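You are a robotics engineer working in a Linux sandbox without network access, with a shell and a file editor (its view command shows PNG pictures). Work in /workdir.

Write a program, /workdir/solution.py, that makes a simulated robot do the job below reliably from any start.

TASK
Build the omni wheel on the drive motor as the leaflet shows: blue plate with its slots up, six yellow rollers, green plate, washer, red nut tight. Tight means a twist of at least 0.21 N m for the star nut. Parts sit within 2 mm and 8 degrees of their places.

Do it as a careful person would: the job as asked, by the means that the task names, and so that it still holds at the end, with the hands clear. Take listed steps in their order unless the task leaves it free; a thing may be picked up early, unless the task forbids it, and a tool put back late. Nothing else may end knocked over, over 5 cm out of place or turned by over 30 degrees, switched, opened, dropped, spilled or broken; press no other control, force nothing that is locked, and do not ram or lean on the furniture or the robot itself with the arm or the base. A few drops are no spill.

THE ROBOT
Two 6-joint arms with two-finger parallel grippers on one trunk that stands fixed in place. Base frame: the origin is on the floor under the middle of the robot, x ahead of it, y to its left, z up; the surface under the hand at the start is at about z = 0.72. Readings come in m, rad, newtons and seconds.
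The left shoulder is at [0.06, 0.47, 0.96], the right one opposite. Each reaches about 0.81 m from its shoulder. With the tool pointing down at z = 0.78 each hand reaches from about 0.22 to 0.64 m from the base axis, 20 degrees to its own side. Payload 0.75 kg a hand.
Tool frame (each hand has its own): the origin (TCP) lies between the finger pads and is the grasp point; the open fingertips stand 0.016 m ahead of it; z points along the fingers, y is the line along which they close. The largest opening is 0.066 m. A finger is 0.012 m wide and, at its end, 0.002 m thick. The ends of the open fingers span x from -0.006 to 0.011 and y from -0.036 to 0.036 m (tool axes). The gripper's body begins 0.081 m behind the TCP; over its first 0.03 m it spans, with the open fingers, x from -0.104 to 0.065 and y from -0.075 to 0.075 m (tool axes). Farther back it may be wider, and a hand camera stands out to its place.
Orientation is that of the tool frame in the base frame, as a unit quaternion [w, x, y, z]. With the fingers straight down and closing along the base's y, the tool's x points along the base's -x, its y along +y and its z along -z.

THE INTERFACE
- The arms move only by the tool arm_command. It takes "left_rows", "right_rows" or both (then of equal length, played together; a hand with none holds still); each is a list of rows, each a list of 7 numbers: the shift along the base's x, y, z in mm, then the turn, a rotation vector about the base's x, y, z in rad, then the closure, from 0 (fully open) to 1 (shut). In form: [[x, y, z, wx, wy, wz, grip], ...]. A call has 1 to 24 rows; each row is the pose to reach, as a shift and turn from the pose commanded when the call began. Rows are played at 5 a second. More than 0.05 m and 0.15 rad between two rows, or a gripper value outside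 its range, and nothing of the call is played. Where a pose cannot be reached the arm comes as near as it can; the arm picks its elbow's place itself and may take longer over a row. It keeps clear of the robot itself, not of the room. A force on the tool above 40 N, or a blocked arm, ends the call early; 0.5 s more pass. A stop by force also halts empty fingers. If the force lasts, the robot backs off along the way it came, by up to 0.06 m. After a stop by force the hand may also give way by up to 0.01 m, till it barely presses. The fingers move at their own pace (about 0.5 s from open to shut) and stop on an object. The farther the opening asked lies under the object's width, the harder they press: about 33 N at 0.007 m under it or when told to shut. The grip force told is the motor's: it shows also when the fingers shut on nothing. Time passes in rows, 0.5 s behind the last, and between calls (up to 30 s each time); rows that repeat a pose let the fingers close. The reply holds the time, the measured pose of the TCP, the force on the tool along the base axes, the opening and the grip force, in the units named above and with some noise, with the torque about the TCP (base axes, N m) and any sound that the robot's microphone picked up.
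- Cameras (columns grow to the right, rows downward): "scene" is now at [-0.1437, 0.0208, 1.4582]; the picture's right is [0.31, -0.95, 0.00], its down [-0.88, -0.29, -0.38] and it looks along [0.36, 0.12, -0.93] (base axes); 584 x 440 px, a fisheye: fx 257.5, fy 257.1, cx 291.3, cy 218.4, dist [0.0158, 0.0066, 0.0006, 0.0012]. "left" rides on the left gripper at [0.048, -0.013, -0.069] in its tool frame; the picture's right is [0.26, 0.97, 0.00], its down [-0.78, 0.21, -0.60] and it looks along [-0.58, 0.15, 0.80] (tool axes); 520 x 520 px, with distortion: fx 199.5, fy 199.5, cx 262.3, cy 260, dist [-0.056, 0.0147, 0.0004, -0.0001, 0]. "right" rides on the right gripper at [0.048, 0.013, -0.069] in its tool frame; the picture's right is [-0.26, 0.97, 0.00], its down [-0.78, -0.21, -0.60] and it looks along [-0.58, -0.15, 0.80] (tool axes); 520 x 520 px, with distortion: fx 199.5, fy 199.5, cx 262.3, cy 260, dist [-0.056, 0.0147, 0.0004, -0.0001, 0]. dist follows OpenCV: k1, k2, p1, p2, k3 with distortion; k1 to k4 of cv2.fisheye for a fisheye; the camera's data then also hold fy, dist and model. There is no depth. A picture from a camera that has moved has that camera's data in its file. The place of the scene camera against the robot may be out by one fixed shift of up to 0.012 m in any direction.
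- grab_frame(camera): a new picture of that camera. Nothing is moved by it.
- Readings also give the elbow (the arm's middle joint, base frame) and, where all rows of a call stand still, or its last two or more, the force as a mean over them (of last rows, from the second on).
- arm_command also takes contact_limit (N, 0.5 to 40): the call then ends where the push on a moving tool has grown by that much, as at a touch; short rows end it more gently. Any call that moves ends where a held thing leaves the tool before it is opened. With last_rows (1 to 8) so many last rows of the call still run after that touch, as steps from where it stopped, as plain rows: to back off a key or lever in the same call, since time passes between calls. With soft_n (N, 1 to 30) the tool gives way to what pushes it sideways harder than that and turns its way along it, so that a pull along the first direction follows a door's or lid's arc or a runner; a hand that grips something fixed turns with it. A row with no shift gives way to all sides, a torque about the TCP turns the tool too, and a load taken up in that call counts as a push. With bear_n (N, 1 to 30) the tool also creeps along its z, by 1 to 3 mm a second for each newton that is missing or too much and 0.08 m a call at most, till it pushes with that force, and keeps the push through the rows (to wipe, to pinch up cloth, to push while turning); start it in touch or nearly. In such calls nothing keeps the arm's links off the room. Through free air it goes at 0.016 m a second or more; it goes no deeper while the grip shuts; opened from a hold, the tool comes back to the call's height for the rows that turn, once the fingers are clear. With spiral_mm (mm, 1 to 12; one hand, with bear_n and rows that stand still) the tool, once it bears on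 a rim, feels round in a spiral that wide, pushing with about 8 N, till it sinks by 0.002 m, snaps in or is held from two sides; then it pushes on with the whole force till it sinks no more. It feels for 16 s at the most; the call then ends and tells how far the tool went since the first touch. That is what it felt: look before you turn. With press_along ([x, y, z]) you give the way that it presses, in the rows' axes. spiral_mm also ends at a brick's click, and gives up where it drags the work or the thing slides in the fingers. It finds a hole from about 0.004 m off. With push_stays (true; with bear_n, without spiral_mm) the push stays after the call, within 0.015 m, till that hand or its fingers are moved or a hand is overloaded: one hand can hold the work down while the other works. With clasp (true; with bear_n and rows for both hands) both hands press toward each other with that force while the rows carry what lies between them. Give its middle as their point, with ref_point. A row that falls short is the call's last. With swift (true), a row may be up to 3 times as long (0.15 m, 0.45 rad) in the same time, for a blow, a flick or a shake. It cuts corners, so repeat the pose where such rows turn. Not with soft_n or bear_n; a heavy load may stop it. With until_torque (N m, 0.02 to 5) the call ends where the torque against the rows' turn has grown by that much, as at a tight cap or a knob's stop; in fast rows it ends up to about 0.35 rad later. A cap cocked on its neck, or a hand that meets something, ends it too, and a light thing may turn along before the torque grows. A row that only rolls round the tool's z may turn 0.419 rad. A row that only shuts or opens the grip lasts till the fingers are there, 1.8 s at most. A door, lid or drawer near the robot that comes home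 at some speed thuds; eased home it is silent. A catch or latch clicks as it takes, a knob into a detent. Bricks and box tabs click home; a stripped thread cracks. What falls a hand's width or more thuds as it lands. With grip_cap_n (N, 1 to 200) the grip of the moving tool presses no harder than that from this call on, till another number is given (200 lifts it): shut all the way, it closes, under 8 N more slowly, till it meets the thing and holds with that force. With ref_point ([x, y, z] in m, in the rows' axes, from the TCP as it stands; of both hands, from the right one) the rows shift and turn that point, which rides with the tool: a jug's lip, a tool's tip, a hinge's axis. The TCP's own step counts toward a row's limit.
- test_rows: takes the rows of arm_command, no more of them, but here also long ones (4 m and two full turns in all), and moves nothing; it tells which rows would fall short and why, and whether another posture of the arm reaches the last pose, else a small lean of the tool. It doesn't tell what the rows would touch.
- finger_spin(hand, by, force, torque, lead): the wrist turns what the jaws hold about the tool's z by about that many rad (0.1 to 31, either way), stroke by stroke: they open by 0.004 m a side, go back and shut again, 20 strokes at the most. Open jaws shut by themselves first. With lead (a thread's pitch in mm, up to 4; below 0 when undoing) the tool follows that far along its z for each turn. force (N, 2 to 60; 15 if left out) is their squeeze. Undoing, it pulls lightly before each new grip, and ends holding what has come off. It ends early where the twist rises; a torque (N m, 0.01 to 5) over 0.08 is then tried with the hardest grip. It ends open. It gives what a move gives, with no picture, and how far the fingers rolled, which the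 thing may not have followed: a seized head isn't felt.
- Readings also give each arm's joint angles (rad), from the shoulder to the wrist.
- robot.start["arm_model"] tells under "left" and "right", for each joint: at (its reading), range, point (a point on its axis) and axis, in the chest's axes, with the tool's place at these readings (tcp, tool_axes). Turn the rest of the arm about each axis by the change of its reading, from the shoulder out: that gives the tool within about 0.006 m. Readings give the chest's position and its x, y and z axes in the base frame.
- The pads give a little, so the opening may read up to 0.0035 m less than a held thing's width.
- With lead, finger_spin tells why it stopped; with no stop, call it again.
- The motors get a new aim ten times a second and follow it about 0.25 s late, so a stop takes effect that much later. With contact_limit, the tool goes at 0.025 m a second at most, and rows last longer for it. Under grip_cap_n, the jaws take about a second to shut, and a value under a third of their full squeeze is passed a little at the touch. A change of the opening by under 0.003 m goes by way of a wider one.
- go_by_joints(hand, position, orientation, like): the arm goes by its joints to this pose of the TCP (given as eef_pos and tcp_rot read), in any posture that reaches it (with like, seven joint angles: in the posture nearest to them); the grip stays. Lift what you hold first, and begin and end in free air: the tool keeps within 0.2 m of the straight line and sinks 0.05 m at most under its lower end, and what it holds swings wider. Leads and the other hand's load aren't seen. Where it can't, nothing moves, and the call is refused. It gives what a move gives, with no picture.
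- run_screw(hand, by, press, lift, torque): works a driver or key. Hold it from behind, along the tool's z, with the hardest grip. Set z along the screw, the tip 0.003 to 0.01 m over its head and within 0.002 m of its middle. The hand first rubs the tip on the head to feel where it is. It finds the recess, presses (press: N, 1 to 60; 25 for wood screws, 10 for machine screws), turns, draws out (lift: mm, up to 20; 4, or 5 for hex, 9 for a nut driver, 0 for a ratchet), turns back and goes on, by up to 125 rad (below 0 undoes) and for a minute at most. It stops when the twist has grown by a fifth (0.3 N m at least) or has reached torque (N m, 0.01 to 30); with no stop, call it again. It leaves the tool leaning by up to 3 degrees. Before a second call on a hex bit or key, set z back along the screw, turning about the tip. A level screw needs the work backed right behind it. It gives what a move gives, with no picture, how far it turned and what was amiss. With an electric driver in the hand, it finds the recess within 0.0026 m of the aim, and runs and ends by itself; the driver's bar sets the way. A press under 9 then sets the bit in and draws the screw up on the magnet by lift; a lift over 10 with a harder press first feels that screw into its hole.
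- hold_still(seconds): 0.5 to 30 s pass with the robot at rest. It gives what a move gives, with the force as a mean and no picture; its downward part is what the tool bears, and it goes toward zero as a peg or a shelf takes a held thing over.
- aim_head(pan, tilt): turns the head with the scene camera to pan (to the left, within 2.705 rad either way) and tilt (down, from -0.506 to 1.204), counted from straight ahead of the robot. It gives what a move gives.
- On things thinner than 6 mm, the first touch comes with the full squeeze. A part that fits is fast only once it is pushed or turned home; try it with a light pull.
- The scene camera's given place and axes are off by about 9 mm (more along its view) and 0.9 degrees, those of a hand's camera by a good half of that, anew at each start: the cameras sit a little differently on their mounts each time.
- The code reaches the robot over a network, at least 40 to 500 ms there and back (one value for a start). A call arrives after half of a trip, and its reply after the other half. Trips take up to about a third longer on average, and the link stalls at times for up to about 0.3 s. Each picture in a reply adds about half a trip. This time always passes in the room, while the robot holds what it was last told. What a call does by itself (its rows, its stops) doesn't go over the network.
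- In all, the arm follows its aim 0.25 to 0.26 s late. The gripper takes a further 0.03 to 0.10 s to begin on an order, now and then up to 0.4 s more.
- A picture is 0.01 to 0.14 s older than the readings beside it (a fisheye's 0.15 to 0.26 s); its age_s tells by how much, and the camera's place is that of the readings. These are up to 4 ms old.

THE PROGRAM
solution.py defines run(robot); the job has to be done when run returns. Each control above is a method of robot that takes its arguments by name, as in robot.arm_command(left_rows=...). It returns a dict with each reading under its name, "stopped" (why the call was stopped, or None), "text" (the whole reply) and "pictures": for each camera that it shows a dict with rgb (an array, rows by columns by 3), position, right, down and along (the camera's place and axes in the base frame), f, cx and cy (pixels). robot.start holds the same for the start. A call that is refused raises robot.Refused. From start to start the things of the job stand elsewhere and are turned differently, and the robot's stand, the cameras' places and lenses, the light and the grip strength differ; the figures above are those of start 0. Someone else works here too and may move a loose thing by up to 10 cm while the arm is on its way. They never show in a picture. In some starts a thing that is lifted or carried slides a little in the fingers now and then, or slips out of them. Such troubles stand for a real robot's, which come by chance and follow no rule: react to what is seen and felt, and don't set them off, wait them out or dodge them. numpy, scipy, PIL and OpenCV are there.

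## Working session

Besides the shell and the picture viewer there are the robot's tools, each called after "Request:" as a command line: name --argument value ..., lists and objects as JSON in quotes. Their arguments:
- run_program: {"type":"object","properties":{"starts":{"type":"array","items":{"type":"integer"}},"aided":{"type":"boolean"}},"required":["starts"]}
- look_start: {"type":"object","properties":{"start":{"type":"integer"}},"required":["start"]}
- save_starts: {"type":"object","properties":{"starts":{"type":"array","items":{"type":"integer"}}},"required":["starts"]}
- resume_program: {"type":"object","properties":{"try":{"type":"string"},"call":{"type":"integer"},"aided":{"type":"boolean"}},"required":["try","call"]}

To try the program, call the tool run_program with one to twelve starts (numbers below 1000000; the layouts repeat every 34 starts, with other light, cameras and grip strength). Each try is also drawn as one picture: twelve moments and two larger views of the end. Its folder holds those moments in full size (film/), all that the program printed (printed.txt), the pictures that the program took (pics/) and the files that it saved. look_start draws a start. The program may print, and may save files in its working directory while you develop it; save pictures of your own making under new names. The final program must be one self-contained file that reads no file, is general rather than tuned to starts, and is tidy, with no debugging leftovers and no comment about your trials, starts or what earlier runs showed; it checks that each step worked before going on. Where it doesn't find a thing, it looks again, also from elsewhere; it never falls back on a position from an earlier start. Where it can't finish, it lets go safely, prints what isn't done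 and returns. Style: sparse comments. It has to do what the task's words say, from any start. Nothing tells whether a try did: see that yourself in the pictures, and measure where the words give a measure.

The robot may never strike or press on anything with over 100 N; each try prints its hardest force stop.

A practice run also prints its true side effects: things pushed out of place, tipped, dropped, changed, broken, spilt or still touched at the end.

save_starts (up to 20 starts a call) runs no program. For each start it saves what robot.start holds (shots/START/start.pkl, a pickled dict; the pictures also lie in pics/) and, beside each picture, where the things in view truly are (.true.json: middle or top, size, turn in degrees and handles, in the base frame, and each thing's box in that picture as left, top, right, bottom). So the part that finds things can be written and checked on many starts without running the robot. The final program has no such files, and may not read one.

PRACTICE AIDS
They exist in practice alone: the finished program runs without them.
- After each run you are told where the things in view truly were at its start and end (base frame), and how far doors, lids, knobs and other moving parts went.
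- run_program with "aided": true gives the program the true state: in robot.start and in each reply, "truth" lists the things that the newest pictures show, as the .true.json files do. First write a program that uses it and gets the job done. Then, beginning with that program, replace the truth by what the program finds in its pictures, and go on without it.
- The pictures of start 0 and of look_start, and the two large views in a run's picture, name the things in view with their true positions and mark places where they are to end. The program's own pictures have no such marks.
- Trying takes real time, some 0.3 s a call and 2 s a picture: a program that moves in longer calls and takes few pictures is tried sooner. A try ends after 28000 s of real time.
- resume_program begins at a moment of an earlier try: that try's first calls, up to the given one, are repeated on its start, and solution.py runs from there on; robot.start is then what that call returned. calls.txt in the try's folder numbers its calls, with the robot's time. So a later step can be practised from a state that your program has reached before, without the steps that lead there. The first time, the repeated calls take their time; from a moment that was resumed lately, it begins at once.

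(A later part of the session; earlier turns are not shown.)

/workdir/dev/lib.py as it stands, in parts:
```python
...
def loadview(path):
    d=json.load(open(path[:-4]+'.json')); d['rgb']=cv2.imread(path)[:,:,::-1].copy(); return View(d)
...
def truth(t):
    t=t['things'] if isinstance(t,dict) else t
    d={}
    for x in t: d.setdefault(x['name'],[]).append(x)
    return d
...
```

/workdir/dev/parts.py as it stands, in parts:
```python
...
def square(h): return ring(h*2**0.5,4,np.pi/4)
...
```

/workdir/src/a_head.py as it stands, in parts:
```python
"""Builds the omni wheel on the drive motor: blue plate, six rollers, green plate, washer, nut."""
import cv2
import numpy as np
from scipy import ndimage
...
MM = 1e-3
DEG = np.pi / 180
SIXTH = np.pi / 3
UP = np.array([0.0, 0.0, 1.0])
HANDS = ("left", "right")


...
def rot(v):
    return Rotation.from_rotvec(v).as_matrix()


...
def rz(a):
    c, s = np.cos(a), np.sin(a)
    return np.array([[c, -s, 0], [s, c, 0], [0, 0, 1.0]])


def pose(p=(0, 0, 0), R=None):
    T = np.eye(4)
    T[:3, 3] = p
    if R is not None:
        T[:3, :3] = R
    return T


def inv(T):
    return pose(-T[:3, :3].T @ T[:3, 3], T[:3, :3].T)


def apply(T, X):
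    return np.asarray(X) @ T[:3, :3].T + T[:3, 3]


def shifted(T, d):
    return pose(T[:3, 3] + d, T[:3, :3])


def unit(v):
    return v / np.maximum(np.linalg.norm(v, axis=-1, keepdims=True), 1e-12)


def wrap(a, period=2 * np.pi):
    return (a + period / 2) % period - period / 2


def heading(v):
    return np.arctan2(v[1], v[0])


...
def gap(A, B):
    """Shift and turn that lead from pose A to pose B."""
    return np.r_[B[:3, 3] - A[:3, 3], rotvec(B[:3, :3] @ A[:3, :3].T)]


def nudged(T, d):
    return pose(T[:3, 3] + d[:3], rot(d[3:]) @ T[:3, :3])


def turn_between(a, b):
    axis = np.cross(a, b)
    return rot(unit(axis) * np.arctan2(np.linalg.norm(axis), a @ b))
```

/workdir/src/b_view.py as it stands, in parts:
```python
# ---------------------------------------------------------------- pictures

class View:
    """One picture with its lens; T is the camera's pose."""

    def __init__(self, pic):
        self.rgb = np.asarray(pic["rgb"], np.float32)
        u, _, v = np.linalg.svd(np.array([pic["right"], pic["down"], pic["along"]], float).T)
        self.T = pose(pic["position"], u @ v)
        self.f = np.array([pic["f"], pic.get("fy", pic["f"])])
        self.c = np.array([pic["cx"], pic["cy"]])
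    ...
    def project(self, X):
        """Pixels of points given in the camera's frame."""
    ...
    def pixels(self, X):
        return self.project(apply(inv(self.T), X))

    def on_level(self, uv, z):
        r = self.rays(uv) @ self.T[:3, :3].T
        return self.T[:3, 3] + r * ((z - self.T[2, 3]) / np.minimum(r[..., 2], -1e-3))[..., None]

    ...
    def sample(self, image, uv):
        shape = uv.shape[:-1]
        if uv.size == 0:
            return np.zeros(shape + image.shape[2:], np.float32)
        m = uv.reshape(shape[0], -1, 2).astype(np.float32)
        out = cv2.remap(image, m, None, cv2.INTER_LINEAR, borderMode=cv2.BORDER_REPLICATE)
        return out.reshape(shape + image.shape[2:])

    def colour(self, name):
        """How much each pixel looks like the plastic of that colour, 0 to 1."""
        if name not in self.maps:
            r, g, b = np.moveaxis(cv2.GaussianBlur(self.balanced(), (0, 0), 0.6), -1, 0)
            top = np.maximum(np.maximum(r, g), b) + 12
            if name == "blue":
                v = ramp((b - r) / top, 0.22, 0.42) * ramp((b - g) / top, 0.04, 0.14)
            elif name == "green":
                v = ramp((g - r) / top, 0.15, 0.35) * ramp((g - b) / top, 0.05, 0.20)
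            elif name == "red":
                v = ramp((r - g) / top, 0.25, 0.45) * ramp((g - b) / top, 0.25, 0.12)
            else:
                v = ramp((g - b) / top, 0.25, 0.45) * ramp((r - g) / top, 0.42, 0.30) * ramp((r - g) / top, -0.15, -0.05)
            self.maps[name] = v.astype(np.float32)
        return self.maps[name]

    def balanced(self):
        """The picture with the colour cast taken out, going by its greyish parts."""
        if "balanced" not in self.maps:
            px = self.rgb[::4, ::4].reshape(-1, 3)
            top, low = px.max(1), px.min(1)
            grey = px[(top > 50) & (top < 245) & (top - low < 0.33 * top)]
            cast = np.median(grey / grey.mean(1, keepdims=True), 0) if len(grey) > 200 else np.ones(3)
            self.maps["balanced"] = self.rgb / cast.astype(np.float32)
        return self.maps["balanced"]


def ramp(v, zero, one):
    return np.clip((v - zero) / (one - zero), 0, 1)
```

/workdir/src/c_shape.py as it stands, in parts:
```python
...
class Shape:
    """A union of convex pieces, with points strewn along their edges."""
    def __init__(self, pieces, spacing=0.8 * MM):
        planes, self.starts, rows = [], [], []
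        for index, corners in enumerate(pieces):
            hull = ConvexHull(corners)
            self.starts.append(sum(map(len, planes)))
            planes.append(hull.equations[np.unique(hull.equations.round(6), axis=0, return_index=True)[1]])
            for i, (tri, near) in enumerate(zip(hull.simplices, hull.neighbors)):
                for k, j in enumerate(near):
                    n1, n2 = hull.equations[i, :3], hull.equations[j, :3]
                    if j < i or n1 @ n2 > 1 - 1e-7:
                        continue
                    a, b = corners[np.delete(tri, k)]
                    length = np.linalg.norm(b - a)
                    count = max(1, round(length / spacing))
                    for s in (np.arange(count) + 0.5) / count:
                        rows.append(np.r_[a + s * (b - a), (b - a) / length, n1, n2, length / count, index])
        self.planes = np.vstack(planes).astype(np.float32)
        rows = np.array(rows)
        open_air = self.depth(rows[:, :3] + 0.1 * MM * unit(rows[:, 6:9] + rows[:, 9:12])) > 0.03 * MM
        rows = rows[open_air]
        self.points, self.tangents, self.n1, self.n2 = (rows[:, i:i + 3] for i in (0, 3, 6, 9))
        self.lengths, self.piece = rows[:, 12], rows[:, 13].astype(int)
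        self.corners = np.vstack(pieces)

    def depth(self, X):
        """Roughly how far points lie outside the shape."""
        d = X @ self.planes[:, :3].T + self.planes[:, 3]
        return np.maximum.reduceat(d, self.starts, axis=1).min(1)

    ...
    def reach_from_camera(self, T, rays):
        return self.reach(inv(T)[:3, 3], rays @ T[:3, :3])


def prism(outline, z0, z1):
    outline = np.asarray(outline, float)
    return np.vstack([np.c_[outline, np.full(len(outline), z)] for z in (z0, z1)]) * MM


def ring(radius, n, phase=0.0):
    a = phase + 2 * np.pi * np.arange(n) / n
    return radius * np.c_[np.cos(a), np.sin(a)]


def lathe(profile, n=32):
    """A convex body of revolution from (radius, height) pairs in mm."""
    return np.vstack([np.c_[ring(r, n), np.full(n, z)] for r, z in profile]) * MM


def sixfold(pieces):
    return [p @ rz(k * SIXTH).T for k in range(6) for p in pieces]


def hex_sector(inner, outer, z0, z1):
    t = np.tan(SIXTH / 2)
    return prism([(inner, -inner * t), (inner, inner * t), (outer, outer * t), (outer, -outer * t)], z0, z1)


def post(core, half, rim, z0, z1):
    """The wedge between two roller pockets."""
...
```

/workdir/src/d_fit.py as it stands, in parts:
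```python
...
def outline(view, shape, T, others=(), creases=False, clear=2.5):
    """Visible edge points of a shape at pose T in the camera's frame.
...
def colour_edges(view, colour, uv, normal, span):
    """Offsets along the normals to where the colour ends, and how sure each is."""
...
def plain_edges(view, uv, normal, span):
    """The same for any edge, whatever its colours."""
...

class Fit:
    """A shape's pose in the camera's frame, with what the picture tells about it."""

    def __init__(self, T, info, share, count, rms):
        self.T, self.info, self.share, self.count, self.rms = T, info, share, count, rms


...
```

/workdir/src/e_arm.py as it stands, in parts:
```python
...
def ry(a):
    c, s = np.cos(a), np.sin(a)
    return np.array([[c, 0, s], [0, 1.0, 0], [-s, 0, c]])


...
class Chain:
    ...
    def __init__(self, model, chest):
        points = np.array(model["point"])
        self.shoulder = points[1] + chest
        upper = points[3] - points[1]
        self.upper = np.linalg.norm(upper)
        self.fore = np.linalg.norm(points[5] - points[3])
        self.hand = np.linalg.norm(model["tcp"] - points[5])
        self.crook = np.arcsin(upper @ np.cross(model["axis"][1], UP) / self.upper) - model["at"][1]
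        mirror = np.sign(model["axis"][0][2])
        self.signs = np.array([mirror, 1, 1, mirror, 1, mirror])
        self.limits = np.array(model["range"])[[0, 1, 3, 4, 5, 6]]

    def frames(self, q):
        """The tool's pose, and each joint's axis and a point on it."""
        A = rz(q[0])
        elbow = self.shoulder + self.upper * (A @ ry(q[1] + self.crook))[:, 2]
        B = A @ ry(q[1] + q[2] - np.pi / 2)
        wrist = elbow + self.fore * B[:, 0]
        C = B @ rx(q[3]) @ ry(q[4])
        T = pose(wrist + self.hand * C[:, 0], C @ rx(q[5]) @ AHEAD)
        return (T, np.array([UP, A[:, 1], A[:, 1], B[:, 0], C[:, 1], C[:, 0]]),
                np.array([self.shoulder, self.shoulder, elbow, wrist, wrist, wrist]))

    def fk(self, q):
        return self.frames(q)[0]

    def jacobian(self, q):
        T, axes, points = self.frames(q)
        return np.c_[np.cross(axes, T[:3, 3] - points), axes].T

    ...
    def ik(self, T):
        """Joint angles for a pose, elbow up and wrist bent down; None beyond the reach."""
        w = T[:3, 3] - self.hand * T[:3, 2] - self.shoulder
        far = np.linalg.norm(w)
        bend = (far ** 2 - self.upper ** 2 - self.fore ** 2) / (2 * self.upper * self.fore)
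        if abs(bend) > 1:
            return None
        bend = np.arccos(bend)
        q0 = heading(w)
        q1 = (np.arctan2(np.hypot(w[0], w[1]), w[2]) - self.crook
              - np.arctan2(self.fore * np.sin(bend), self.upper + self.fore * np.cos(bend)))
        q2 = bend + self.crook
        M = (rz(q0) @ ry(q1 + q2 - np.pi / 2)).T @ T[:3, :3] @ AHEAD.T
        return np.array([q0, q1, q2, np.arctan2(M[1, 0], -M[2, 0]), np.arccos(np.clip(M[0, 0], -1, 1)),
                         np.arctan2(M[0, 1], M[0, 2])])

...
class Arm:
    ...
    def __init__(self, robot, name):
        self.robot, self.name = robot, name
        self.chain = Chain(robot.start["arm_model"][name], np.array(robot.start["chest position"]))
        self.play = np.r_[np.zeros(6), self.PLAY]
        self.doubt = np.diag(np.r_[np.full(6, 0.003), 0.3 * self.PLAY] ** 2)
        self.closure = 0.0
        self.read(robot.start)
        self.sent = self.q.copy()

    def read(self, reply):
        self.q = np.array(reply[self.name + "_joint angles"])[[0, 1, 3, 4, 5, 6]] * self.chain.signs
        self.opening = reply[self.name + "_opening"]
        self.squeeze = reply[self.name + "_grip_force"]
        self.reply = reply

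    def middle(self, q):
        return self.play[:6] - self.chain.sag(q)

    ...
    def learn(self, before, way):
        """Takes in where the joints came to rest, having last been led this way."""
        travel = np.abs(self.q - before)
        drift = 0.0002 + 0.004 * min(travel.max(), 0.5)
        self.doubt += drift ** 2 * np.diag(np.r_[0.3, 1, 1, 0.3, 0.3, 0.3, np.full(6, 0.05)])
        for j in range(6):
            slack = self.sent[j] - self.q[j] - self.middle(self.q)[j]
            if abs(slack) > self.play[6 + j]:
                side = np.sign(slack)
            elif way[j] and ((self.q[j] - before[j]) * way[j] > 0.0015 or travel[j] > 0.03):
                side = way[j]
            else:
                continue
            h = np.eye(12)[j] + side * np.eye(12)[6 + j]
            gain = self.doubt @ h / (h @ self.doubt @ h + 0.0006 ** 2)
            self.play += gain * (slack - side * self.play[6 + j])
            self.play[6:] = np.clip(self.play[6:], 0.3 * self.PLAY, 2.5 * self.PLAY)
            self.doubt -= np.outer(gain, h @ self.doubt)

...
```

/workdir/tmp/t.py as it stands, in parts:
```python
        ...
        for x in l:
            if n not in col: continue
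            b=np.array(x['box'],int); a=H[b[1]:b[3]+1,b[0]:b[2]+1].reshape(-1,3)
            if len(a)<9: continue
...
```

View /workdir/tmp/a.png

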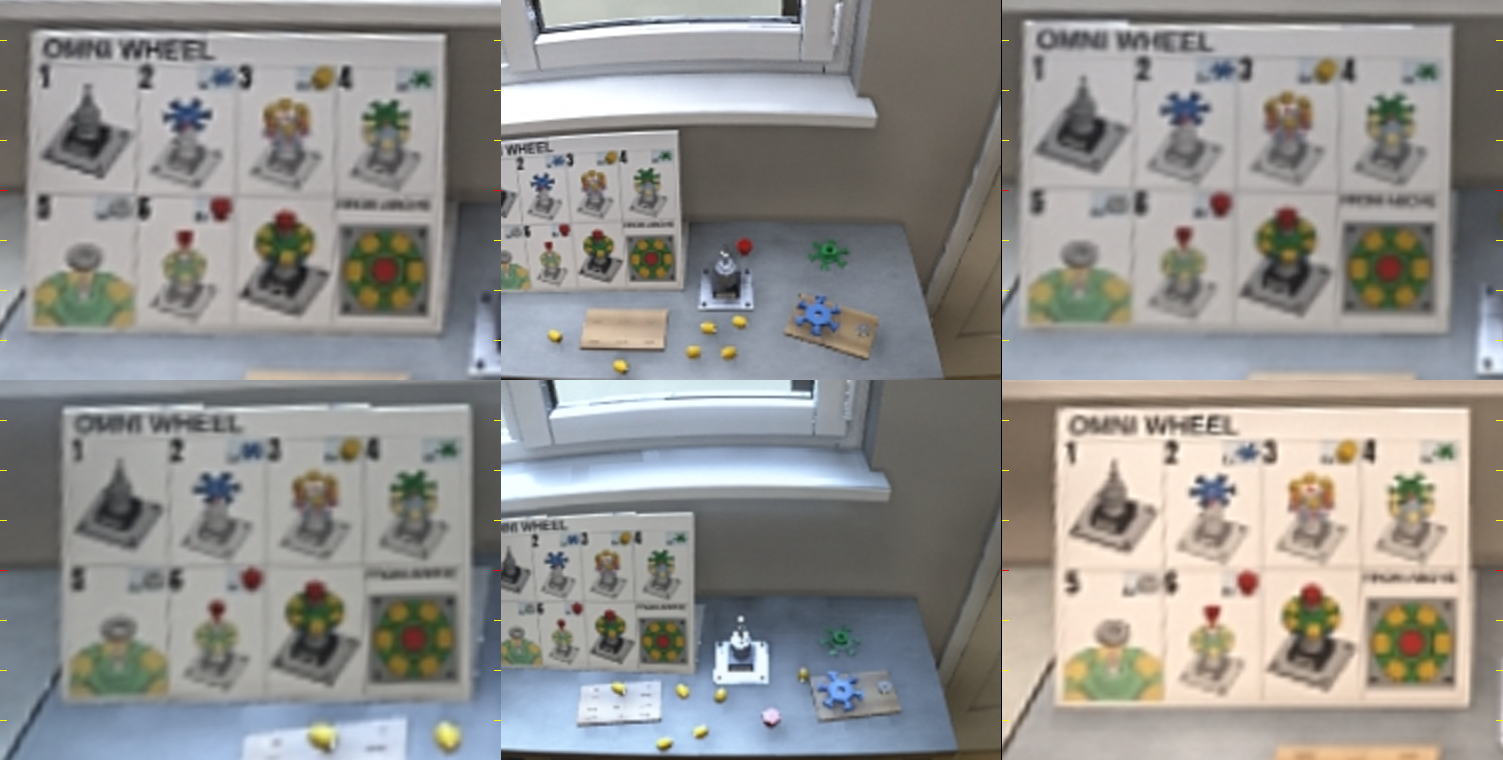

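```bash
cd /workdir; python3 -c "
import json;t=json.load(open('shots/0/pics/000_right.true.json'));t=t['things'] if isinstance(t,dict) else t;print(t[0])"; K=$(python3 -c "
import json;t=json.load(open('shots/0/pics/000_right.true.json'));t=t['things'] if isinstance(t,dict) else t;print([k for k in t[0] if 'box' in k or 'pix' in k or 'pic' in k][0])"); sed -i "s/x\['box'\]/x['$K']/" tmp/t.py; python3 tmp/t.py
```

```text
{'name': 'slotted plate', 'centre': [0.392, -0.138, 0.742], 'size': [0.082, 0.085, 0.01], 'yaw': -71.0, 'tilt': 0, 'foot_top_z': [0.737, 0.747], 'box': [242, 172, 295, 224]}Traceback (most recent call last):
  File "/workdir/tmp/t.py", line 27, in <module>
    b=np.array(x['box'],int); a=H[b[1]:b[3]+1,b[0]:b[2]+1].reshape(-1,3)
               ~^^^^^^^
KeyError: 'box'
```

```bash
cd /workdir; sed -i "s/if n not in col: continue/if n not in col or 'box' not in x: continue/" tmp/t.py; python3 tmp/t.py
```

```text
(no output)
```

View /workdir/tmp/a.png

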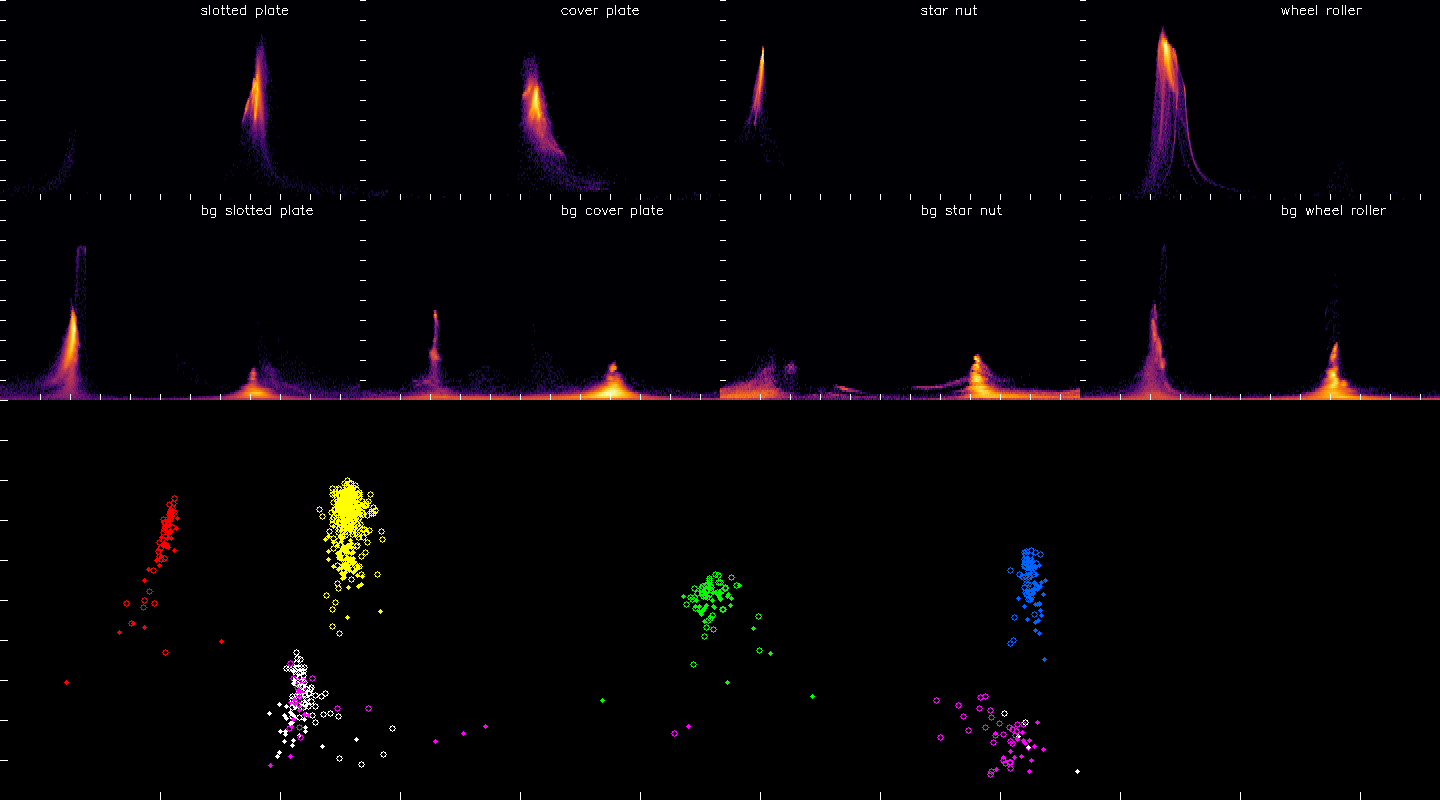

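```bash
cd /workdir; python3 - <<'E'
import re
s=open('src/b_view.py').read()
a=s.index('    def colour(self'); b=s.index('    def balanced(self')
s=s[:a]+'''    def colour(self, name):
        """How much each pixel looks like the plastic of that colour, 0 to 1."""
        if name not in self.maps:
            rgb = cv2.GaussianBlur(self.balanced(), (0, 0), 0.6)
            middle, width, pale, full = HUES[name]
            off = wrap(cv2.cvtColor(rgb, cv2.COLOR_RGB2HSV)[..., 0] - middle, 360)
            strength = (rgb.max(-1) - rgb.min(-1)) / (rgb.max(-1) + 12)
            if name == "yellow":
                # Wood is more orange and paler.
                strength = strength + 0.012 * np.minimum(off + 11, 15)
            self.maps[name] = (ramp(np.abs(off), width + 8, width) * ramp(strength, pale, full)).astype(np.float32)
        return self.maps[name]

    def slopes(self):
        """Gradients of the brightness, relative to it."""
        if "slopes" not in self.maps:
            grey = cv2.GaussianBlur(np.log(self.rgb.mean(-1) + 30), (0, 0), 0.9)
            self.maps["slopes"] = np.dstack(np.gradient(grey)[::-1])
        return self.maps["slopes"]

'''+s[b:]
s=s.replace('class View:','''# Hue and its half width in degrees, and the saturation at which a pixel begins to count and counts in full.
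HUES = {"blue": (216, 18, 0.22, 0.38), "green": (142, 26, 0.15, 0.30),
        "red": (350, 22, 0.20, 0.38), "yellow": (51, 20, 0.42, 0.58)}


class View:''').replace('pictures\n\n# Hue','pictures\n\n# Hue')
open('src/b_view.py','w').write(s)

s=open('src/c_shape.py').read()
s=s.replace('''        open_air = self.depth(rows[:, :3] + 0.1 * MM * unit(rows[:, 6:9] + rows[:, 9:12])) > 0.03 * MM
        rows = rows[open_air]
''','''        for a, b in ((1, 1), (1, -0.3), (-0.3, 1)):
            rows = rows[self.depth(rows[:, :3] + 0.1 * MM * (a * rows[:, 6:9] + b * rows[:, 9:12])) > 0.005 * MM]
''')
s=s.replace('''def lathe(''','''def square(half):
    return ring(half * np.sqrt(2), 4, np.pi / 4)


def hexagon(apothem, phase=0.0):
    return ring(apothem / np.cos(SIXTH / 2), 6, phase)


def lathe(''')
open('src/c_shape.py','w').write(s)

s=open('src/d_fit.py').read()
a=s.index('class Fit:')
s=s[:a]+'''def slide_outline(view, shape, T, colour, others, radius):
    """Slides the outline over the picture; gives the best match's score and pose."""
    _, uv, normal = outline(view, shape, T, others, creases=colour is None)
    if len(uv) < 12:
        return 0.0, T
    picked = np.linspace(0, len(uv) - 1, min(len(uv), 160)).astype(int)
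    radius = int(np.ceil(radius))
    image = view.colour(colour)[..., None] if colour else view.slopes()
    image = np.pad(image, ((radius, radius), (radius, radius), (0, 0)), mode="edge")

    def window(at):
        u, v = np.round(at).astype(int)
        return image[v:v + 2 * radius + 1, u:u + 2 * radius + 1]

    if colour:
        score = sum(window(p - 1.5 * n) - window(p + 1.5 * n) for p, n in zip(uv[picked], normal[picked]))[..., 0]
    else:
        score = sum(np.clip((np.abs(window(p) @ n) - np.abs(window(p) @ [n[1], -n[0]])) / 0.05, -0.5, 1)
                    for p, n in zip(uv[picked], normal[picked]))
    best = np.array(np.unravel_index(np.argmax(score), score.shape))[::-1] - radius
    middle = uv.mean(0)
    R = turn_between(*view.rays(np.array([middle, middle + best])))
    pivot = view.rays(middle) * np.linalg.norm(apply(T, shape.points.mean(0)))
    return score.max() / len(picked), shifted(T, R @ pivot - pivot)


class Fit:
    """A shape's pose in the camera's frame, with what the picture tells about it.

    share is the part of the outline that was found, count its length in steps of four pixels."""

    def __init__(self, T, info, share, count):
        self.T, self.info, self.share, self.count = T, info, share, count


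def fit_shape(view, shape, T, colour=None, others=(), prior=None, spans=(8, 5, 3, 2, 2), wanted=None):
    """Moves the pose T till the shape's edges lie on the picture's.

    prior is (pose, 6x6 information) for shifts and turns about the shape's origin."""
    T0, firm = prior if prior else (T, np.diag([1 / 0.05 ** 2] * 3 + [1 / 0.5 ** 2] * 3))
    for span in spans:
        idx, uv, normal = outline(view, shape, T, others, creases=colour is None and wanted is None)
        if wanted is not None:
            idx, uv, normal = (a[wanted[idx]] for a in (idx, uv, normal))
        if len(idx) < 12:
            return Fit(T, np.zeros((6, 6)), 0.0, 0.0)
        offset, sure = colour_edges(view, colour, uv, normal, span) if colour else plain_edges(view, uv, normal, span)
        goal = uv + offset[:, None] * normal
        # Neighbouring pixels tell much the same, so a point counts by the length that it stands for.
        X = apply(T, shape.points[idx])
        ends = view.project(X + shape.lengths[idx, None] * shape.tangents[idx] @ T[:3, :3].T)
        weight = np.minimum(np.linalg.norm(ends - uv, axis=1), 4) / 4
        for _ in range(3):
            X = apply(T, shape.points[idx])
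            at = view.project(X)
            slope = np.stack([((view.project(X + 1e-5 * e) - at) * normal).sum(1) for e in np.eye(3)], 1) / 1e-5
            J = np.c_[slope, np.cross(X - T[:3, 3], slope)]
            miss = ((goal - at) * normal).sum(1)
            scale = 0.25 * span
            w = weight * sure / (1 + (miss / scale) ** 2) ** 2 / max(scale, 0.5) ** 2
            info = J.T @ (J * w[:, None])
            T = nudged(T, np.linalg.solve(info + firm, J.T @ (w * miss) + firm @ gap(T, T0)))
    count = (weight * (np.abs(miss) < 1.0) * (sure > 0.3)).sum()
    return Fit(T, info, count / weight.sum(), count)


'''
open('src/d_fit.py','w').write(s)

s=open('src/e_arm.py').read()
s=s.replace('''        self.limits = np.array(model["range"])[[0, 1, 3, 4, 5, 6]]
''','''        self.limits = np.array(model["range"])[[0, 1, 3, 4, 5, 6]]
        self.offset, self.stand = np.zeros(6), np.eye(3)
''')
s=s.replace('''        A = rz(q[0])
''','''        q = q + self.offset
        A = self.stand @ rz(q[0])
''').replace("np.array([UP, A[:, 1]","np.array([A[:, 2], A[:, 1]")
s=s.replace("        w = T[:3, 3] - self.hand * T[:3, 2] - self.shoulder\n","        w = (T[:3, 3] - self.hand * T[:3, 2] - self.shoulder) @ self.stand\n")
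s=s.replace("M = (rz(q0) @","M = (self.stand @ rz(q0) @").replace("np.arctan2(M[0, 1], M[0, 2])])","np.arctan2(M[0, 1], M[0, 2])]) - self.offset")
s=s.replace('''        self.q = np.array(reply[self.name + "_joint angles"])[[0, 1, 3, 4, 5, 6]] * self.chain.signs
''','''        q = np.array(reply[self.name + "_joint angles"])[[0, 1, 3, 4, 5, 6]] * self.chain.signs
        told = pose(reply[self.name + "_eef_pos"], Rotation.from_quat(np.roll(reply[self.name + "_tcp_rot"], -1)).as_matrix())
        trust = np.array([12, 12, 12, 1.5, 1.5, 1.5])
        J = trust[:, None] * self.chain.jacobian(q)
        self.q = q + np.linalg.solve(J.T @ J + np.eye(6), J.T @ (trust * gap(self.chain.fk(q), told)))
''')
s=s.replace('''        self.sent = self.q.copy()

    def read''','''        self.sent = self.q.copy()
        self.mount = inv(self.chain.fk(self.q)) @ View(robot.start["pictures"][name]).T
        self.true = copy.deepcopy(self.chain)
        self.held = None

    def read''')
s=s.replace('''    def middle(self, q):''','''    def tool(self):
        return self.true.fk(self.q)

    def middle(self, q):''').replace("0.0006 ** 2","0.0005 ** 2")
open('src/e_arm.py','w').write(s)
s=open('src/a_head.py').read().replace("import cv2\n","import copy\n\nimport cv2\n").replace('HANDS = ("left", "right")','HANDS = ("left", "right")\nTABLE = 0.72')
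open('src/a_head.py','w').write(s)
E
cat > src/f_parts.py <<'E'
# ---------------------------------------------------------------- the parts (sizes in mm)

class Kind:
    """A kind of part. Its origin lies `rest` above what it stands on; it looks the same every `period`."""

    def __init__(self, name, colour, pieces, rest, radius, height, period, spacing=0.8):
        self.name, self.colour, self.period = name, colour, period
        self.shape = Shape(pieces, spacing * MM)
        self.rest, self.radius, self.height = rest * MM, radius * MM, height * MM


def motor_pieces():
    shaft = np.vstack([prism(hexagon(5.95), 80.15, 104), prism(hexagon(5), 104.9, 104.9)])
    bolts = [prism(ring(3.87, 12) + at, 6.45, 10.9) for at in square(41.4)]
    return [prism(square(50), 0, 6.3), prism(square(1) * [25.7, 25.2], 6.45, 28.5),
            lathe([(17.1, 28.5), (17.1, 42)]), lathe([(18.4, 42), (18.4, 67.9)]), lathe([(13.9, 75.1), (13.9, 80)]),
            shaft, lathe([(3.8, 104.9), (3.8, 123.8), (2.8, 124.8)], 16)] + bolts


def nut_pieces():
    a = np.linspace(-0.5, 0.5, 11) * SIXTH
    side, top = (np.vstack([(r + 1.5 * np.cos(6 * a))[:, None] * np.c_[np.cos(a), np.sin(a)], [0, 0]])
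                 for r in (14.8, 13.8))
    return sixfold([np.vstack([prism(side, 14.8, 24), prism(top, 25, 25)])]) + [lathe([(9.8, 0), (9.8, 15.8)], 24)]


def washer_pieces():
    inner, outer = ring(4.6, 24), ring(12.5, 24)
    return [prism([inner[k - 1], inner[k], outer[k - 1], outer[k]], 0, 5) for k in range(24)]


MOTOR = Kind("motor", None, motor_pieces(), 0, 70, 125, None, 1.2)
BLUE = Kind("blue plate", "blue", sixfold([hex_sector(6.6, 22.56, -8.85, 0), post(22.56, 11.9, 42.5, -8.85, 0)]),
            8.85, 42.5, 9, SIXTH)
GREEN = Kind("green plate", "green", [prism(hexagon(22.69, SIXTH / 2), 0, 3.5), lathe([(12.2, 0), (12.2, 16)], 24)]
             + sixfold([post(22.69, 11.8, 42.5, 0, 3.5)]), 0, 42.5, 16, SIXTH)
ROLLER = Kind("roller", "yellow", [lathe([(10.5 - 2.3 * s * s, 11.18 * s) for s in np.linspace(-1, 1, 9)])
                                   @ ry(np.pi / 2).T], 10.5, 15.5, 21, np.pi)
WASHER = Kind("washer", None, washer_pieces(), 0, 12.5, 5, None)
NUT = Kind("nut", "red", nut_pieces(), 0, 16.3, 25, SIXTH)

COLLAR_TOP, HEX_TOP, SHAFT_TOP = 80 * MM, 105 * MM, 125 * MM
POCKET = 34 * MM

# The middle of the fingers' end edges, in the tool's frame.
TIP = np.array([3.6, 0, 16.16]) * MM


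def finger_section(h):
    """Corners of a finger h mm above its end; y counts outward from where it grips."""
    return [[x, y, 16.16 - h] for x in (-1.24 - 0.363 * h, 8.43 + 0.198 * h) for y in (0.1 * h, 1.62 + 0.451 * h)]


def finger_pieces():
    base = [[x, y, z] for x, z in ((-20, -72), (20, -72), (-26, -55), (27.5, -55), (27.5, -48), (19.5, -38), (-21, -38))
            for y in (0.1 * (16 - z), 28)]
    return [np.array(finger_section(0) + finger_section(66)) * MM, np.array(base) * MM]


def fingers(opening):
    """Both fingers as one shape, and which of its points are fit to measure by."""
    one = [piece + [0, opening / 2, 0] for piece in finger_pieces()]
    shape = Shape(one + [piece * [1, -1, 1] for piece in one], 1.2 * MM)
    return shape, shape.points[:, 2] > np.where(shape.points[:, 0] > 0, -0.008, -0.033)


E
git mv 2>/dev/null; mv src/f_room.py src/g_room.py
cat > src/h_gauge.py <<'E'
# ---------------------------------------------------------------- where things truly are

class Thing:
    """A part at pose T: in the base frame, or in the tool's frame of the arm that holds it."""

    def __init__(self, kind, T):
        self.kind, self.T, self.holder = kind, T, None

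    def place(self):
        return self.holder.tool() @ self.T if self.holder else self.T


class Gauge:
    """A Kalman filter over the poses of things and the errors of the arms.

    An arm's errors are its joints' offsets, its camera's mount and its stand."""

    ERRORS = np.array([12, 8, 8, 45, 30, 45] + [5, 5, 5, 7, 7, 7] + [4, 4, 2, 5, 5, 1]) * 1e-3
    WANDER = np.array([1, 1.5, 1.5, 2, 2, 2]) * 1e-3

    def __init__(self, arms):
        self.arms, self.things = list(arms), []
        self.P = np.diag(np.tile(self.ERRORS, len(self.arms)) ** 2)
        self.lens = {arm.name: arm.mount for arm in self.arms}
        self.seen_at = {arm.name: arm.q for arm in self.arms}

    def slot(self, thing):
        first = 18 * len(self.arms) + 6 * self.things.index(thing)
        return slice(first, first + 6)

    def forget(self, thing):
        if thing in self.things:
            keep = np.delete(np.arange(len(self.P)), self.slot(thing))
            self.P = self.P[np.ix_(keep, keep)]
            self.things.remove(thing)

    def expect(self, thing, spread):
        """Starts a thing afresh, with these standard deviations in mm and mrad."""
        self.forget(thing)
        self.things.append(thing)
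        self.P = np.pad(self.P, (0, 6))
        self.loosen(thing, spread)

    def loosen(self, thing, spread):
        self.P[self.slot(thing), self.slot(thing)] += np.diag((np.array(spread) * 1e-3) ** 2)

    def tie(self, thing, other, spread):
        """Starts a thing afresh that sits on another."""
        self.expect(thing, spread)
        J = np.eye(len(self.P))
        J[self.slot(thing), self.slot(other)] = self.lever(other.T[:3, 3], thing.T[:3, 3])
        self.P = J @ self.P @ J.T

    @staticmethod
    def lever(pivot, point):
        """How a shift and a turn about the pivot move a pose at the point."""
        return np.block([[np.eye(3), np.cross(np.eye(3), point - pivot).T], [np.zeros((3, 3)), np.eye(3)]])

    def camera(self, arm):
        return arm.tool() @ self.lens[arm.name]

    def take(self, arm, picture):
        view = View(picture)
        q = arm.chain.ik(view.T @ inv(arm.mount))
        arm.q = arm.q if q is None else q
        first = 18 * self.arms.index(arm)
        travel = np.abs(arm.q - self.seen_at[arm.name]).max()
        self.P[first:first + 6, first:first + 6] += np.diag(self.WANDER ** 2 * min(travel, 1.0) + 1e-4 ** 2)
        self.seen_at[arm.name] = arm.q
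        view.arm, view.T = arm, self.camera(arm)
        view.fingers, view.wanted = fingers(arm.opening)
        return view

    def predict(self, arm, thing):
        """A thing's pose in the camera's frame, and its Jacobian; no thing means the fingers."""
        tool, axes, points = arm.true.frames(arm.q)
        camera = tool @ self.lens[arm.name]
        place = thing.place() if thing else tool
        at, first = place[:3, 3], 18 * self.arms.index(arm)
        from_tool = np.kron(np.eye(2), tool[:3, :3])
        J = np.zeros((6, len(self.P)))
        J[:, first + 6:first + 12] = -self.lever(camera[:3, 3], at) @ from_tool
        if thing and thing.holder:
            J[:, self.slot(thing)] = from_tool
        elif thing:
            J[:, self.slot(thing)] = np.eye(6)
            J[:, first:first + 6] = -np.c_[np.cross(axes, at - points), axes].T
            J[:, first + 12:first + 18] = -self.lever(points[0], at)
        return inv(camera) @ place, np.kron(np.eye(2), camera[:3, :3].T) @ J

    def update(self, J, info, pull):
        gain = self.P @ J.T @ np.linalg.inv(np.eye(len(J)) + info @ J @ self.P @ J.T)
        step = gain @ pull
        self.P -= gain @ info @ J @ self.P
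        self.P = (self.P + self.P.T) / 2
        for arm, d in zip(self.arms, step[:18 * len(self.arms)].reshape(-1, 18)):
            arm.true.offset = arm.true.offset + d[:6]
            self.lens[arm.name] = nudged(self.lens[arm.name], d[6:12])
            arm.true.shoulder = arm.true.shoulder + d[12:15]
            arm.true.stand = rot(d[15:]) @ arm.true.stand
        for thing in self.things:
            thing.T = nudged(thing.T, step[self.slot(thing)])

    def settle(self, thing, z, spread):
        """Takes in that a thing's origin is at the height z."""
        J = np.eye(len(self.P))[self.slot(thing)][2:3]
        self.update(J, np.array([[spread ** -2]]), np.array([(z - thing.T[2, 3]) / spread ** 2]))

    def in_the_way(self, view, thing):
        """Shapes that may hide a thing, with their poses in the camera's frame."""
        back = inv(self.camera(view.arm))
        near = [t for t in self.things if t is not thing and (
            t.holder is view.arm or np.linalg.norm(t.place()[:2, 3] - thing.place()[:2, 3]) < 0.12)]
        return [(view.fingers, inv(self.lens[view.arm.name]))] + [(t.kind.shape, back @ t.place()) for t in near]

    def match(self, view, thing, turns=(0.0,)):
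        """Fits a thing, or the fingers, around where it is expected, without taking the result in."""
        T, J = self.predict(view.arm, thing)
        far = np.linalg.norm(T[:3, 3])
        shape, colour = (thing.kind.shape, thing.kind.colour) if thing else (view.fingers, None)
        others = self.in_the_way(view, thing) if thing else ()
        # What no picture tells better: the edges' bias, above all along the line of sight.
        floor = np.diag([(0.0006 * far) ** 2] * 3 + [0.003 ** 2] * 3)
        floor[:3, :3] += 0.004 ** 2 * np.outer(T[:3, 3], T[:3, 3])
        spread = J @ self.P @ J.T + floor
        across = np.eye(3) - np.outer(T[:3, 3], T[:3, 3]) / far ** 2
        blur = np.sqrt(np.linalg.eigvalsh(across @ spread[:3, :3] @ across)[-1]) * view.f[0] / far
        starts, spans = [T], (3, 2, 2)
        if thing is None and blur > 1:
            spans = (22, 16, 12, 8, 5, 3, 2, 2)
        elif blur > 1 or len(turns) > 1:
            up = view.T[2, :3]
            tries = [slide_outline(view, shape, nudged(T, np.r_[0, 0, 0, a * up]), colour, others, min(3 * blur + 1, 45))
                     for a in turns]
            starts, spans = [t for _, t in sorted(tries, key=lambda t: -t[0])[:3]], (5, 4, 3, 2, 2)
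        firm = np.linalg.inv(spread)
        fit = max((fit_shape(view, shape, start, colour, others, (T, firm), spans, None if thing else view.wanted)
                   for start in starts), key=lambda f: f.share)
        d = gap(T, fit.T)
        soften = np.linalg.inv(np.eye(6) + fit.info @ floor)
        fit.J, fit.odd = J, d @ firm @ d
        fit.info, fit.pull = soften @ fit.info, soften @ (fit.info + firm) @ d
        L("fit", view, thing, fit, d, blur)
        return fit

    def measure(self, view, thing, share=0.55, turns=(0.0,)):
        """Looks for a thing where it is expected; says whether it was found there."""
        fit = self.match(view, thing, turns)
        if fit.share < share or fit.count < 7 or fit.odd > 40:
            return False
        self.update(fit.J, fit.info, fit.pull)
        view.T = self.camera(view.arm)
        return True


E
cat > src/i_scene.py <<'E'
# ---------------------------------------------------------------- finding things

LEAFLET_FACE = pose((-0.096, 0, 0), ry(0.505))
LEAFLET = Shape([prism([(0, -210), (0, 210), (1, 210), (1, -210)], 0, 300)], 4 * MM)
# Coloured drawings on the leaflet: mm to the right of its middle, and up from its lower edge.
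DRAWINGS = {"blue": [(-49, 216), (-18, 254)],
            "yellow": [(87, 254), (-194, 26), (-111, 26), (177, 60), (117, 60)],
            "green": [(152, 218), (186, 251), (-153, 22), (48, 95)],
            "red": [(-16, 123), (-51, 91), (48, 113), (147, 60)]}
BESIDE_LEAFLET = np.array([-0.085, -0.287, 0])


def find_station(view):
    """The pose on the table under the leaflet's middle, and a score for it from 0 to 1."""
    spots = [(cv2.GaussianBlur(cv2.dilate(view.colour(name), np.ones((3, 3))), (0, 0), 1.5),
              apply(LEAFLET_FACE, np.array([(0, -u, v) for u, v in at]) * MM)) for name, at in DRAWINGS.items()]
    feet = np.stack(np.meshgrid(np.arange(0.3, 0.85, 0.008), np.arange(-0.5, 0.9, 0.008), [TABLE]), -1).reshape(-1, 1, 3)
    best = (0.0, None)
    for yaw in np.arange(-12, 13, 3) * DEG:
        score = sum(np.sqrt(view.sample(image, view.pixels(feet + at @ rz(yaw).T))).mean(1) for image, at in spots) / 4
        best = max(best, (score.max(), pose(feet[score.argmax(), 0], rz(yaw))), key=lambda b: b[0])
    score, station = best
    if station is None:
        return None, 0.0
    T = inv(view.T) @ station @ LEAFLET_FACE
    back = np.kron(np.eye(2), view.T[:3, :3].T)
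    firm = back @ np.diag(np.array([0.02, 0.02, 0.004, 0.01, 0.01, 0.05]) ** -2) @ back.T
    face = view.T @ fit_shape(view, LEAFLET, T, None, (), (T, firm), (5, 4, 3, 2, 2)).T
    station = face @ inv(LEAFLET_FACE)
    return pose(np.r_[station[:2, 3], TABLE], rz(heading(station[:3, 0]))), score


def find_motor(view, station):
    """The motor's pose from the head's picture, and a score for it."""
    score, T = max((slide_outline(view, MOTOR.shape, inv(view.T) @ station @ pose(BESIDE_LEAFLET, rz(a * DEG)),
                                  None, (), 14) for a in range(-10, 11, 5)), key=lambda t: t[0])
    T = view.T @ T
    middle = view.on_level(view.pixels(apply(T, [[0, 0, 0.03]])), TABLE + 0.03)[0]
    return pose(np.r_[middle[:2], TABLE], rz(heading(T[:3, 0]))), score


def on_table(station, X, margin=0.0):
    x, y = np.moveaxis(apply(inv(station), X)[..., :2], -1, 0)
    return (x > -0.31 + margin) & (x < 0.105 - margin) & (y > -0.67 + margin) & (y < 0.25 - margin)


def sightings(view, kind, station, hidden=()):
    """Middles of the patches of a part's colour that lie on the table, the most like it first.

    hidden holds shapes and their poses in the base frame, where patches don't count."""
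    level = TABLE + kind.height / 2 + 0.004
    image = view.colour(kind.colour)
    v, u = np.nonzero(image > 0.45)
    rays = view.rays(np.c_[u, v])
    X = view.on_level(np.c_[u, v], level)
    ok = on_table(station, X, -0.03)
    for shape, T in [(LEAFLET_ROOM, station @ LEAFLET_FACE), *hidden]:
        far = shape.reach_from_camera(inv(view.T) @ T, rays[ok])
        ok[ok] = far > np.linalg.norm(X[ok] - view.T[:3, 3], axis=1) + 0.004
    mask = np.zeros(image.shape, np.uint8)
    mask[v[ok], u[ok]] = 1
    labels = ndimage.label(cv2.dilate(mask, np.ones((3, 3))))[0][v[ok], u[ok]]
    X, found = X[ok], []
    # Each pixel's share of the area as seen from the front.
    area = ((X - view.T[:3, 3]) ** 2).sum(1) / view.f.prod() * (1 if view.fisheye else rays[ok, 2] ** 3)
    whole = min(1.7 * kind.radius ** 2, 2600 * MM ** 2)
    for label in np.unique(labels):
        points, size = X[labels == label], area[labels == label].sum() / whole
        if size < 0.15:
            continue
        count = int(np.clip(round(size + 0.1), 1, 6)) if kind is ROLLER else 1
        along = np.linalg.svd(points - points.mean(0), full_matrices=False)[2][0]
        for part in np.array_split(points[np.argsort(points @ along)], count):
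            found.append((abs(np.log(size / count)), part.mean(0)))
    return [p for _, p in sorted(found, key=lambda f: f[0])]


LEAFLET_ROOM = Shape([prism([(-2, -216), (-2, 216), (1, 216), (1, -216)], -2, 310)], 0.1)


E
cat > tmp/t.py <<'E'
exec(open('dev/lib.py').read())
def L(*a): pass
np.set_printoptions(precision=0)
vs=[(s,View(pickle.load(open(f'runs/008_start{s}/log.pkl','rb'))[0][0]['pic']),pickle.load(open(f'runs/008_start{s}/log.pkl','rb'))[0][0]['truth']) for s in(5,7,20,28)]
vs+=[(s,loadview(f'shots/{s}/pics/000_scene.png'),json.load(open(f'shots/{s}/pics/000_scene.true.json'))) for s in range(0,34,2)]
for s,v,tr in vs:
    T=truth(tr); t0=time.time(); S,sc=find_station(v); M,ms=find_motor(v,S); dt=time.time()-t0
    l=T.get('wheel leaflet',[None])[0]
    out=[]
    for k,n in((BLUE,'slotted plate'),(GREEN,'cover plate'),(NUT,'star nut'),(ROLLER,'wheel roller')):
        f=sightings(v,k,S); P=np.array([t['centre'] for t in T.get(n,[])]).reshape(-1,3)
        out.append(f"{n[:2]} {len(P)}:"+','.join('%.0f'%(np.linalg.norm((P-p)[:,:2],axis=1).min()*1e3) if len(P) else '?' for p in f))
    print(s,'%.2f %.2f'%(sc,ms),(S[:2,3]-l['centre'][:2])*1e3 if l else '','%.1f'%(heading(S[:3,0])/DEG-l['yaw']-90) if l else '',(apply(inv(S),M[:3,3])-BESIDE_LEAFLET)[:2]*1e3,round(heading(M[:3,0])/DEG),*out,'%.1fs'%dt)
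E
python3 tmp/t.py
```

```text
5 0.84 0.49 [13. 19.] -0.1 [-25.  -4.] -4 sl 1:21 co 1:25 st 1:20 wh 6:18,18,19,18,18,17 1.2s
7 0.78 0.51 [31. 14.] 0.2 [-32.  -3.] 0 sl 1:12 co 1:15 st 1:6 wh 5:18,41,14,20,10,14 1.1s
20 0.73 0.61 [ 22. -10.] -0.1 [ 20. -10.] -3 sl 1:32 co 1:20 st 1: wh 6:19,18,17,23,18,16 1.1s
28 0.72 0.54 [11. -9.] -0.5 [ 0. -0.] -1 sl 1:24 co 1:8 st 1:18 wh 5:231,12,11,12,12,13 1.0s
0 0.57 0.60 [44. 20.] -1.1 [-22. -20.] 4 sl 1:28 co 1:18 st 1:19 wh 6:22,18,16,20,18,20 0.9s
2 0.57 0.45 [14. 29.] 3.2 [-20.  -3.] 3 sl 1:32 co 1:26 st 1:34 wh 5:22,71,21,28,23,21 0.9s
4 0.61 0.55 [ -7. -30.] -1.1 [-13.  -1.] 4 sl 1:28 co 1:39 st 1:32 wh 6:28,31,34,30,28,30 1.0s
6 0.69 0.52 [6. 6.] 1.0 [ 14. -10.] -1 sl 1:19 co 1:2 st 1:9 wh 6:9,6,9,9,7,9 1.0s
8 0.57 0.52 [16.  6.] 1.0 [-18. -15.] 1 sl 1:19 co 1:12 st 1:12 wh 5:13,13,93,9,9,7 1.0s
10 0.76 0.55 [-5.  4.] -0.3 [-13.  -2.] 0 sl 1:6 co 1:31 st 1:18 wh 6:10,15,15,14,14,15 0.8s
12 0.45 0.66 [ 0. -7.] 0.6 [20. 10.] -2 sl 1:7 co 1: st 1:7 wh 6:9,7,6,8,8,8 1.1s
14 0.62 0.55 [-16.   0.] 0.6 [ 8. 13.] 6 sl 1:3 co 1:15 st 1:7 wh 6:13,15,13,4,14,10 1.0s
16 0.47 0.47 [-11.  -7.] -0.4 [0. 4.] 0 sl 1:5 co 1:19 st 1:7 wh 6:7,8,9,8,6,13 1.2s
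18 0.58 0.63 [ 2. -4.] -1.6 [-14.  -1.] -7 sl 1:3 co 1:26 st 1:21 wh 6:13,13,10,12,5,10 1.2s
20 0.44 0.58 [27. -5.] 0.8 [13. -9.] -2 sl 1:33 co 1:16 st 1:18 wh 6:26,19,19,19,19,18 1.2s
22 0.57 0.59 [ -5. -11.] -0.5 [-8. -2.] -2 sl 1:11 co 1:22 st 1:13 wh 6:15,16,15,16,17,14 1.2s
24 0.44 0.48 [-7.  1.] -0.4 [ 1. 11.] 0 sl 1:6 co 1:14 st 1:7 wh 6:7,10,9,8,10,10 1.0s
26 0.62 0.62 [13. 14.] -2.4 [ 5. -7.] 0 sl 1:16 co 1:17 st 1:18 wh 6:17,16,17,18,16 0.9s
28 0.60 0.53 [12. -9.] 0.0 [-5.  0.] 0 sl 1:23 co 1:7 st 1:17 wh 5:11,12,232,12,12,12 1.0s
30 0.75 0.32   [-14.  -3.] 3 sl 1:19 co 1:7 st 1:14 wh 6:10,6,8,9,17,14 1.1s
32 0.53 0.58 [ -3. -12.] -0.2 [ 4. -1.] 3 sl 1:12 co 1:18 st 1:13 wh 6:12,13,14,12,12,12 1.0s
```

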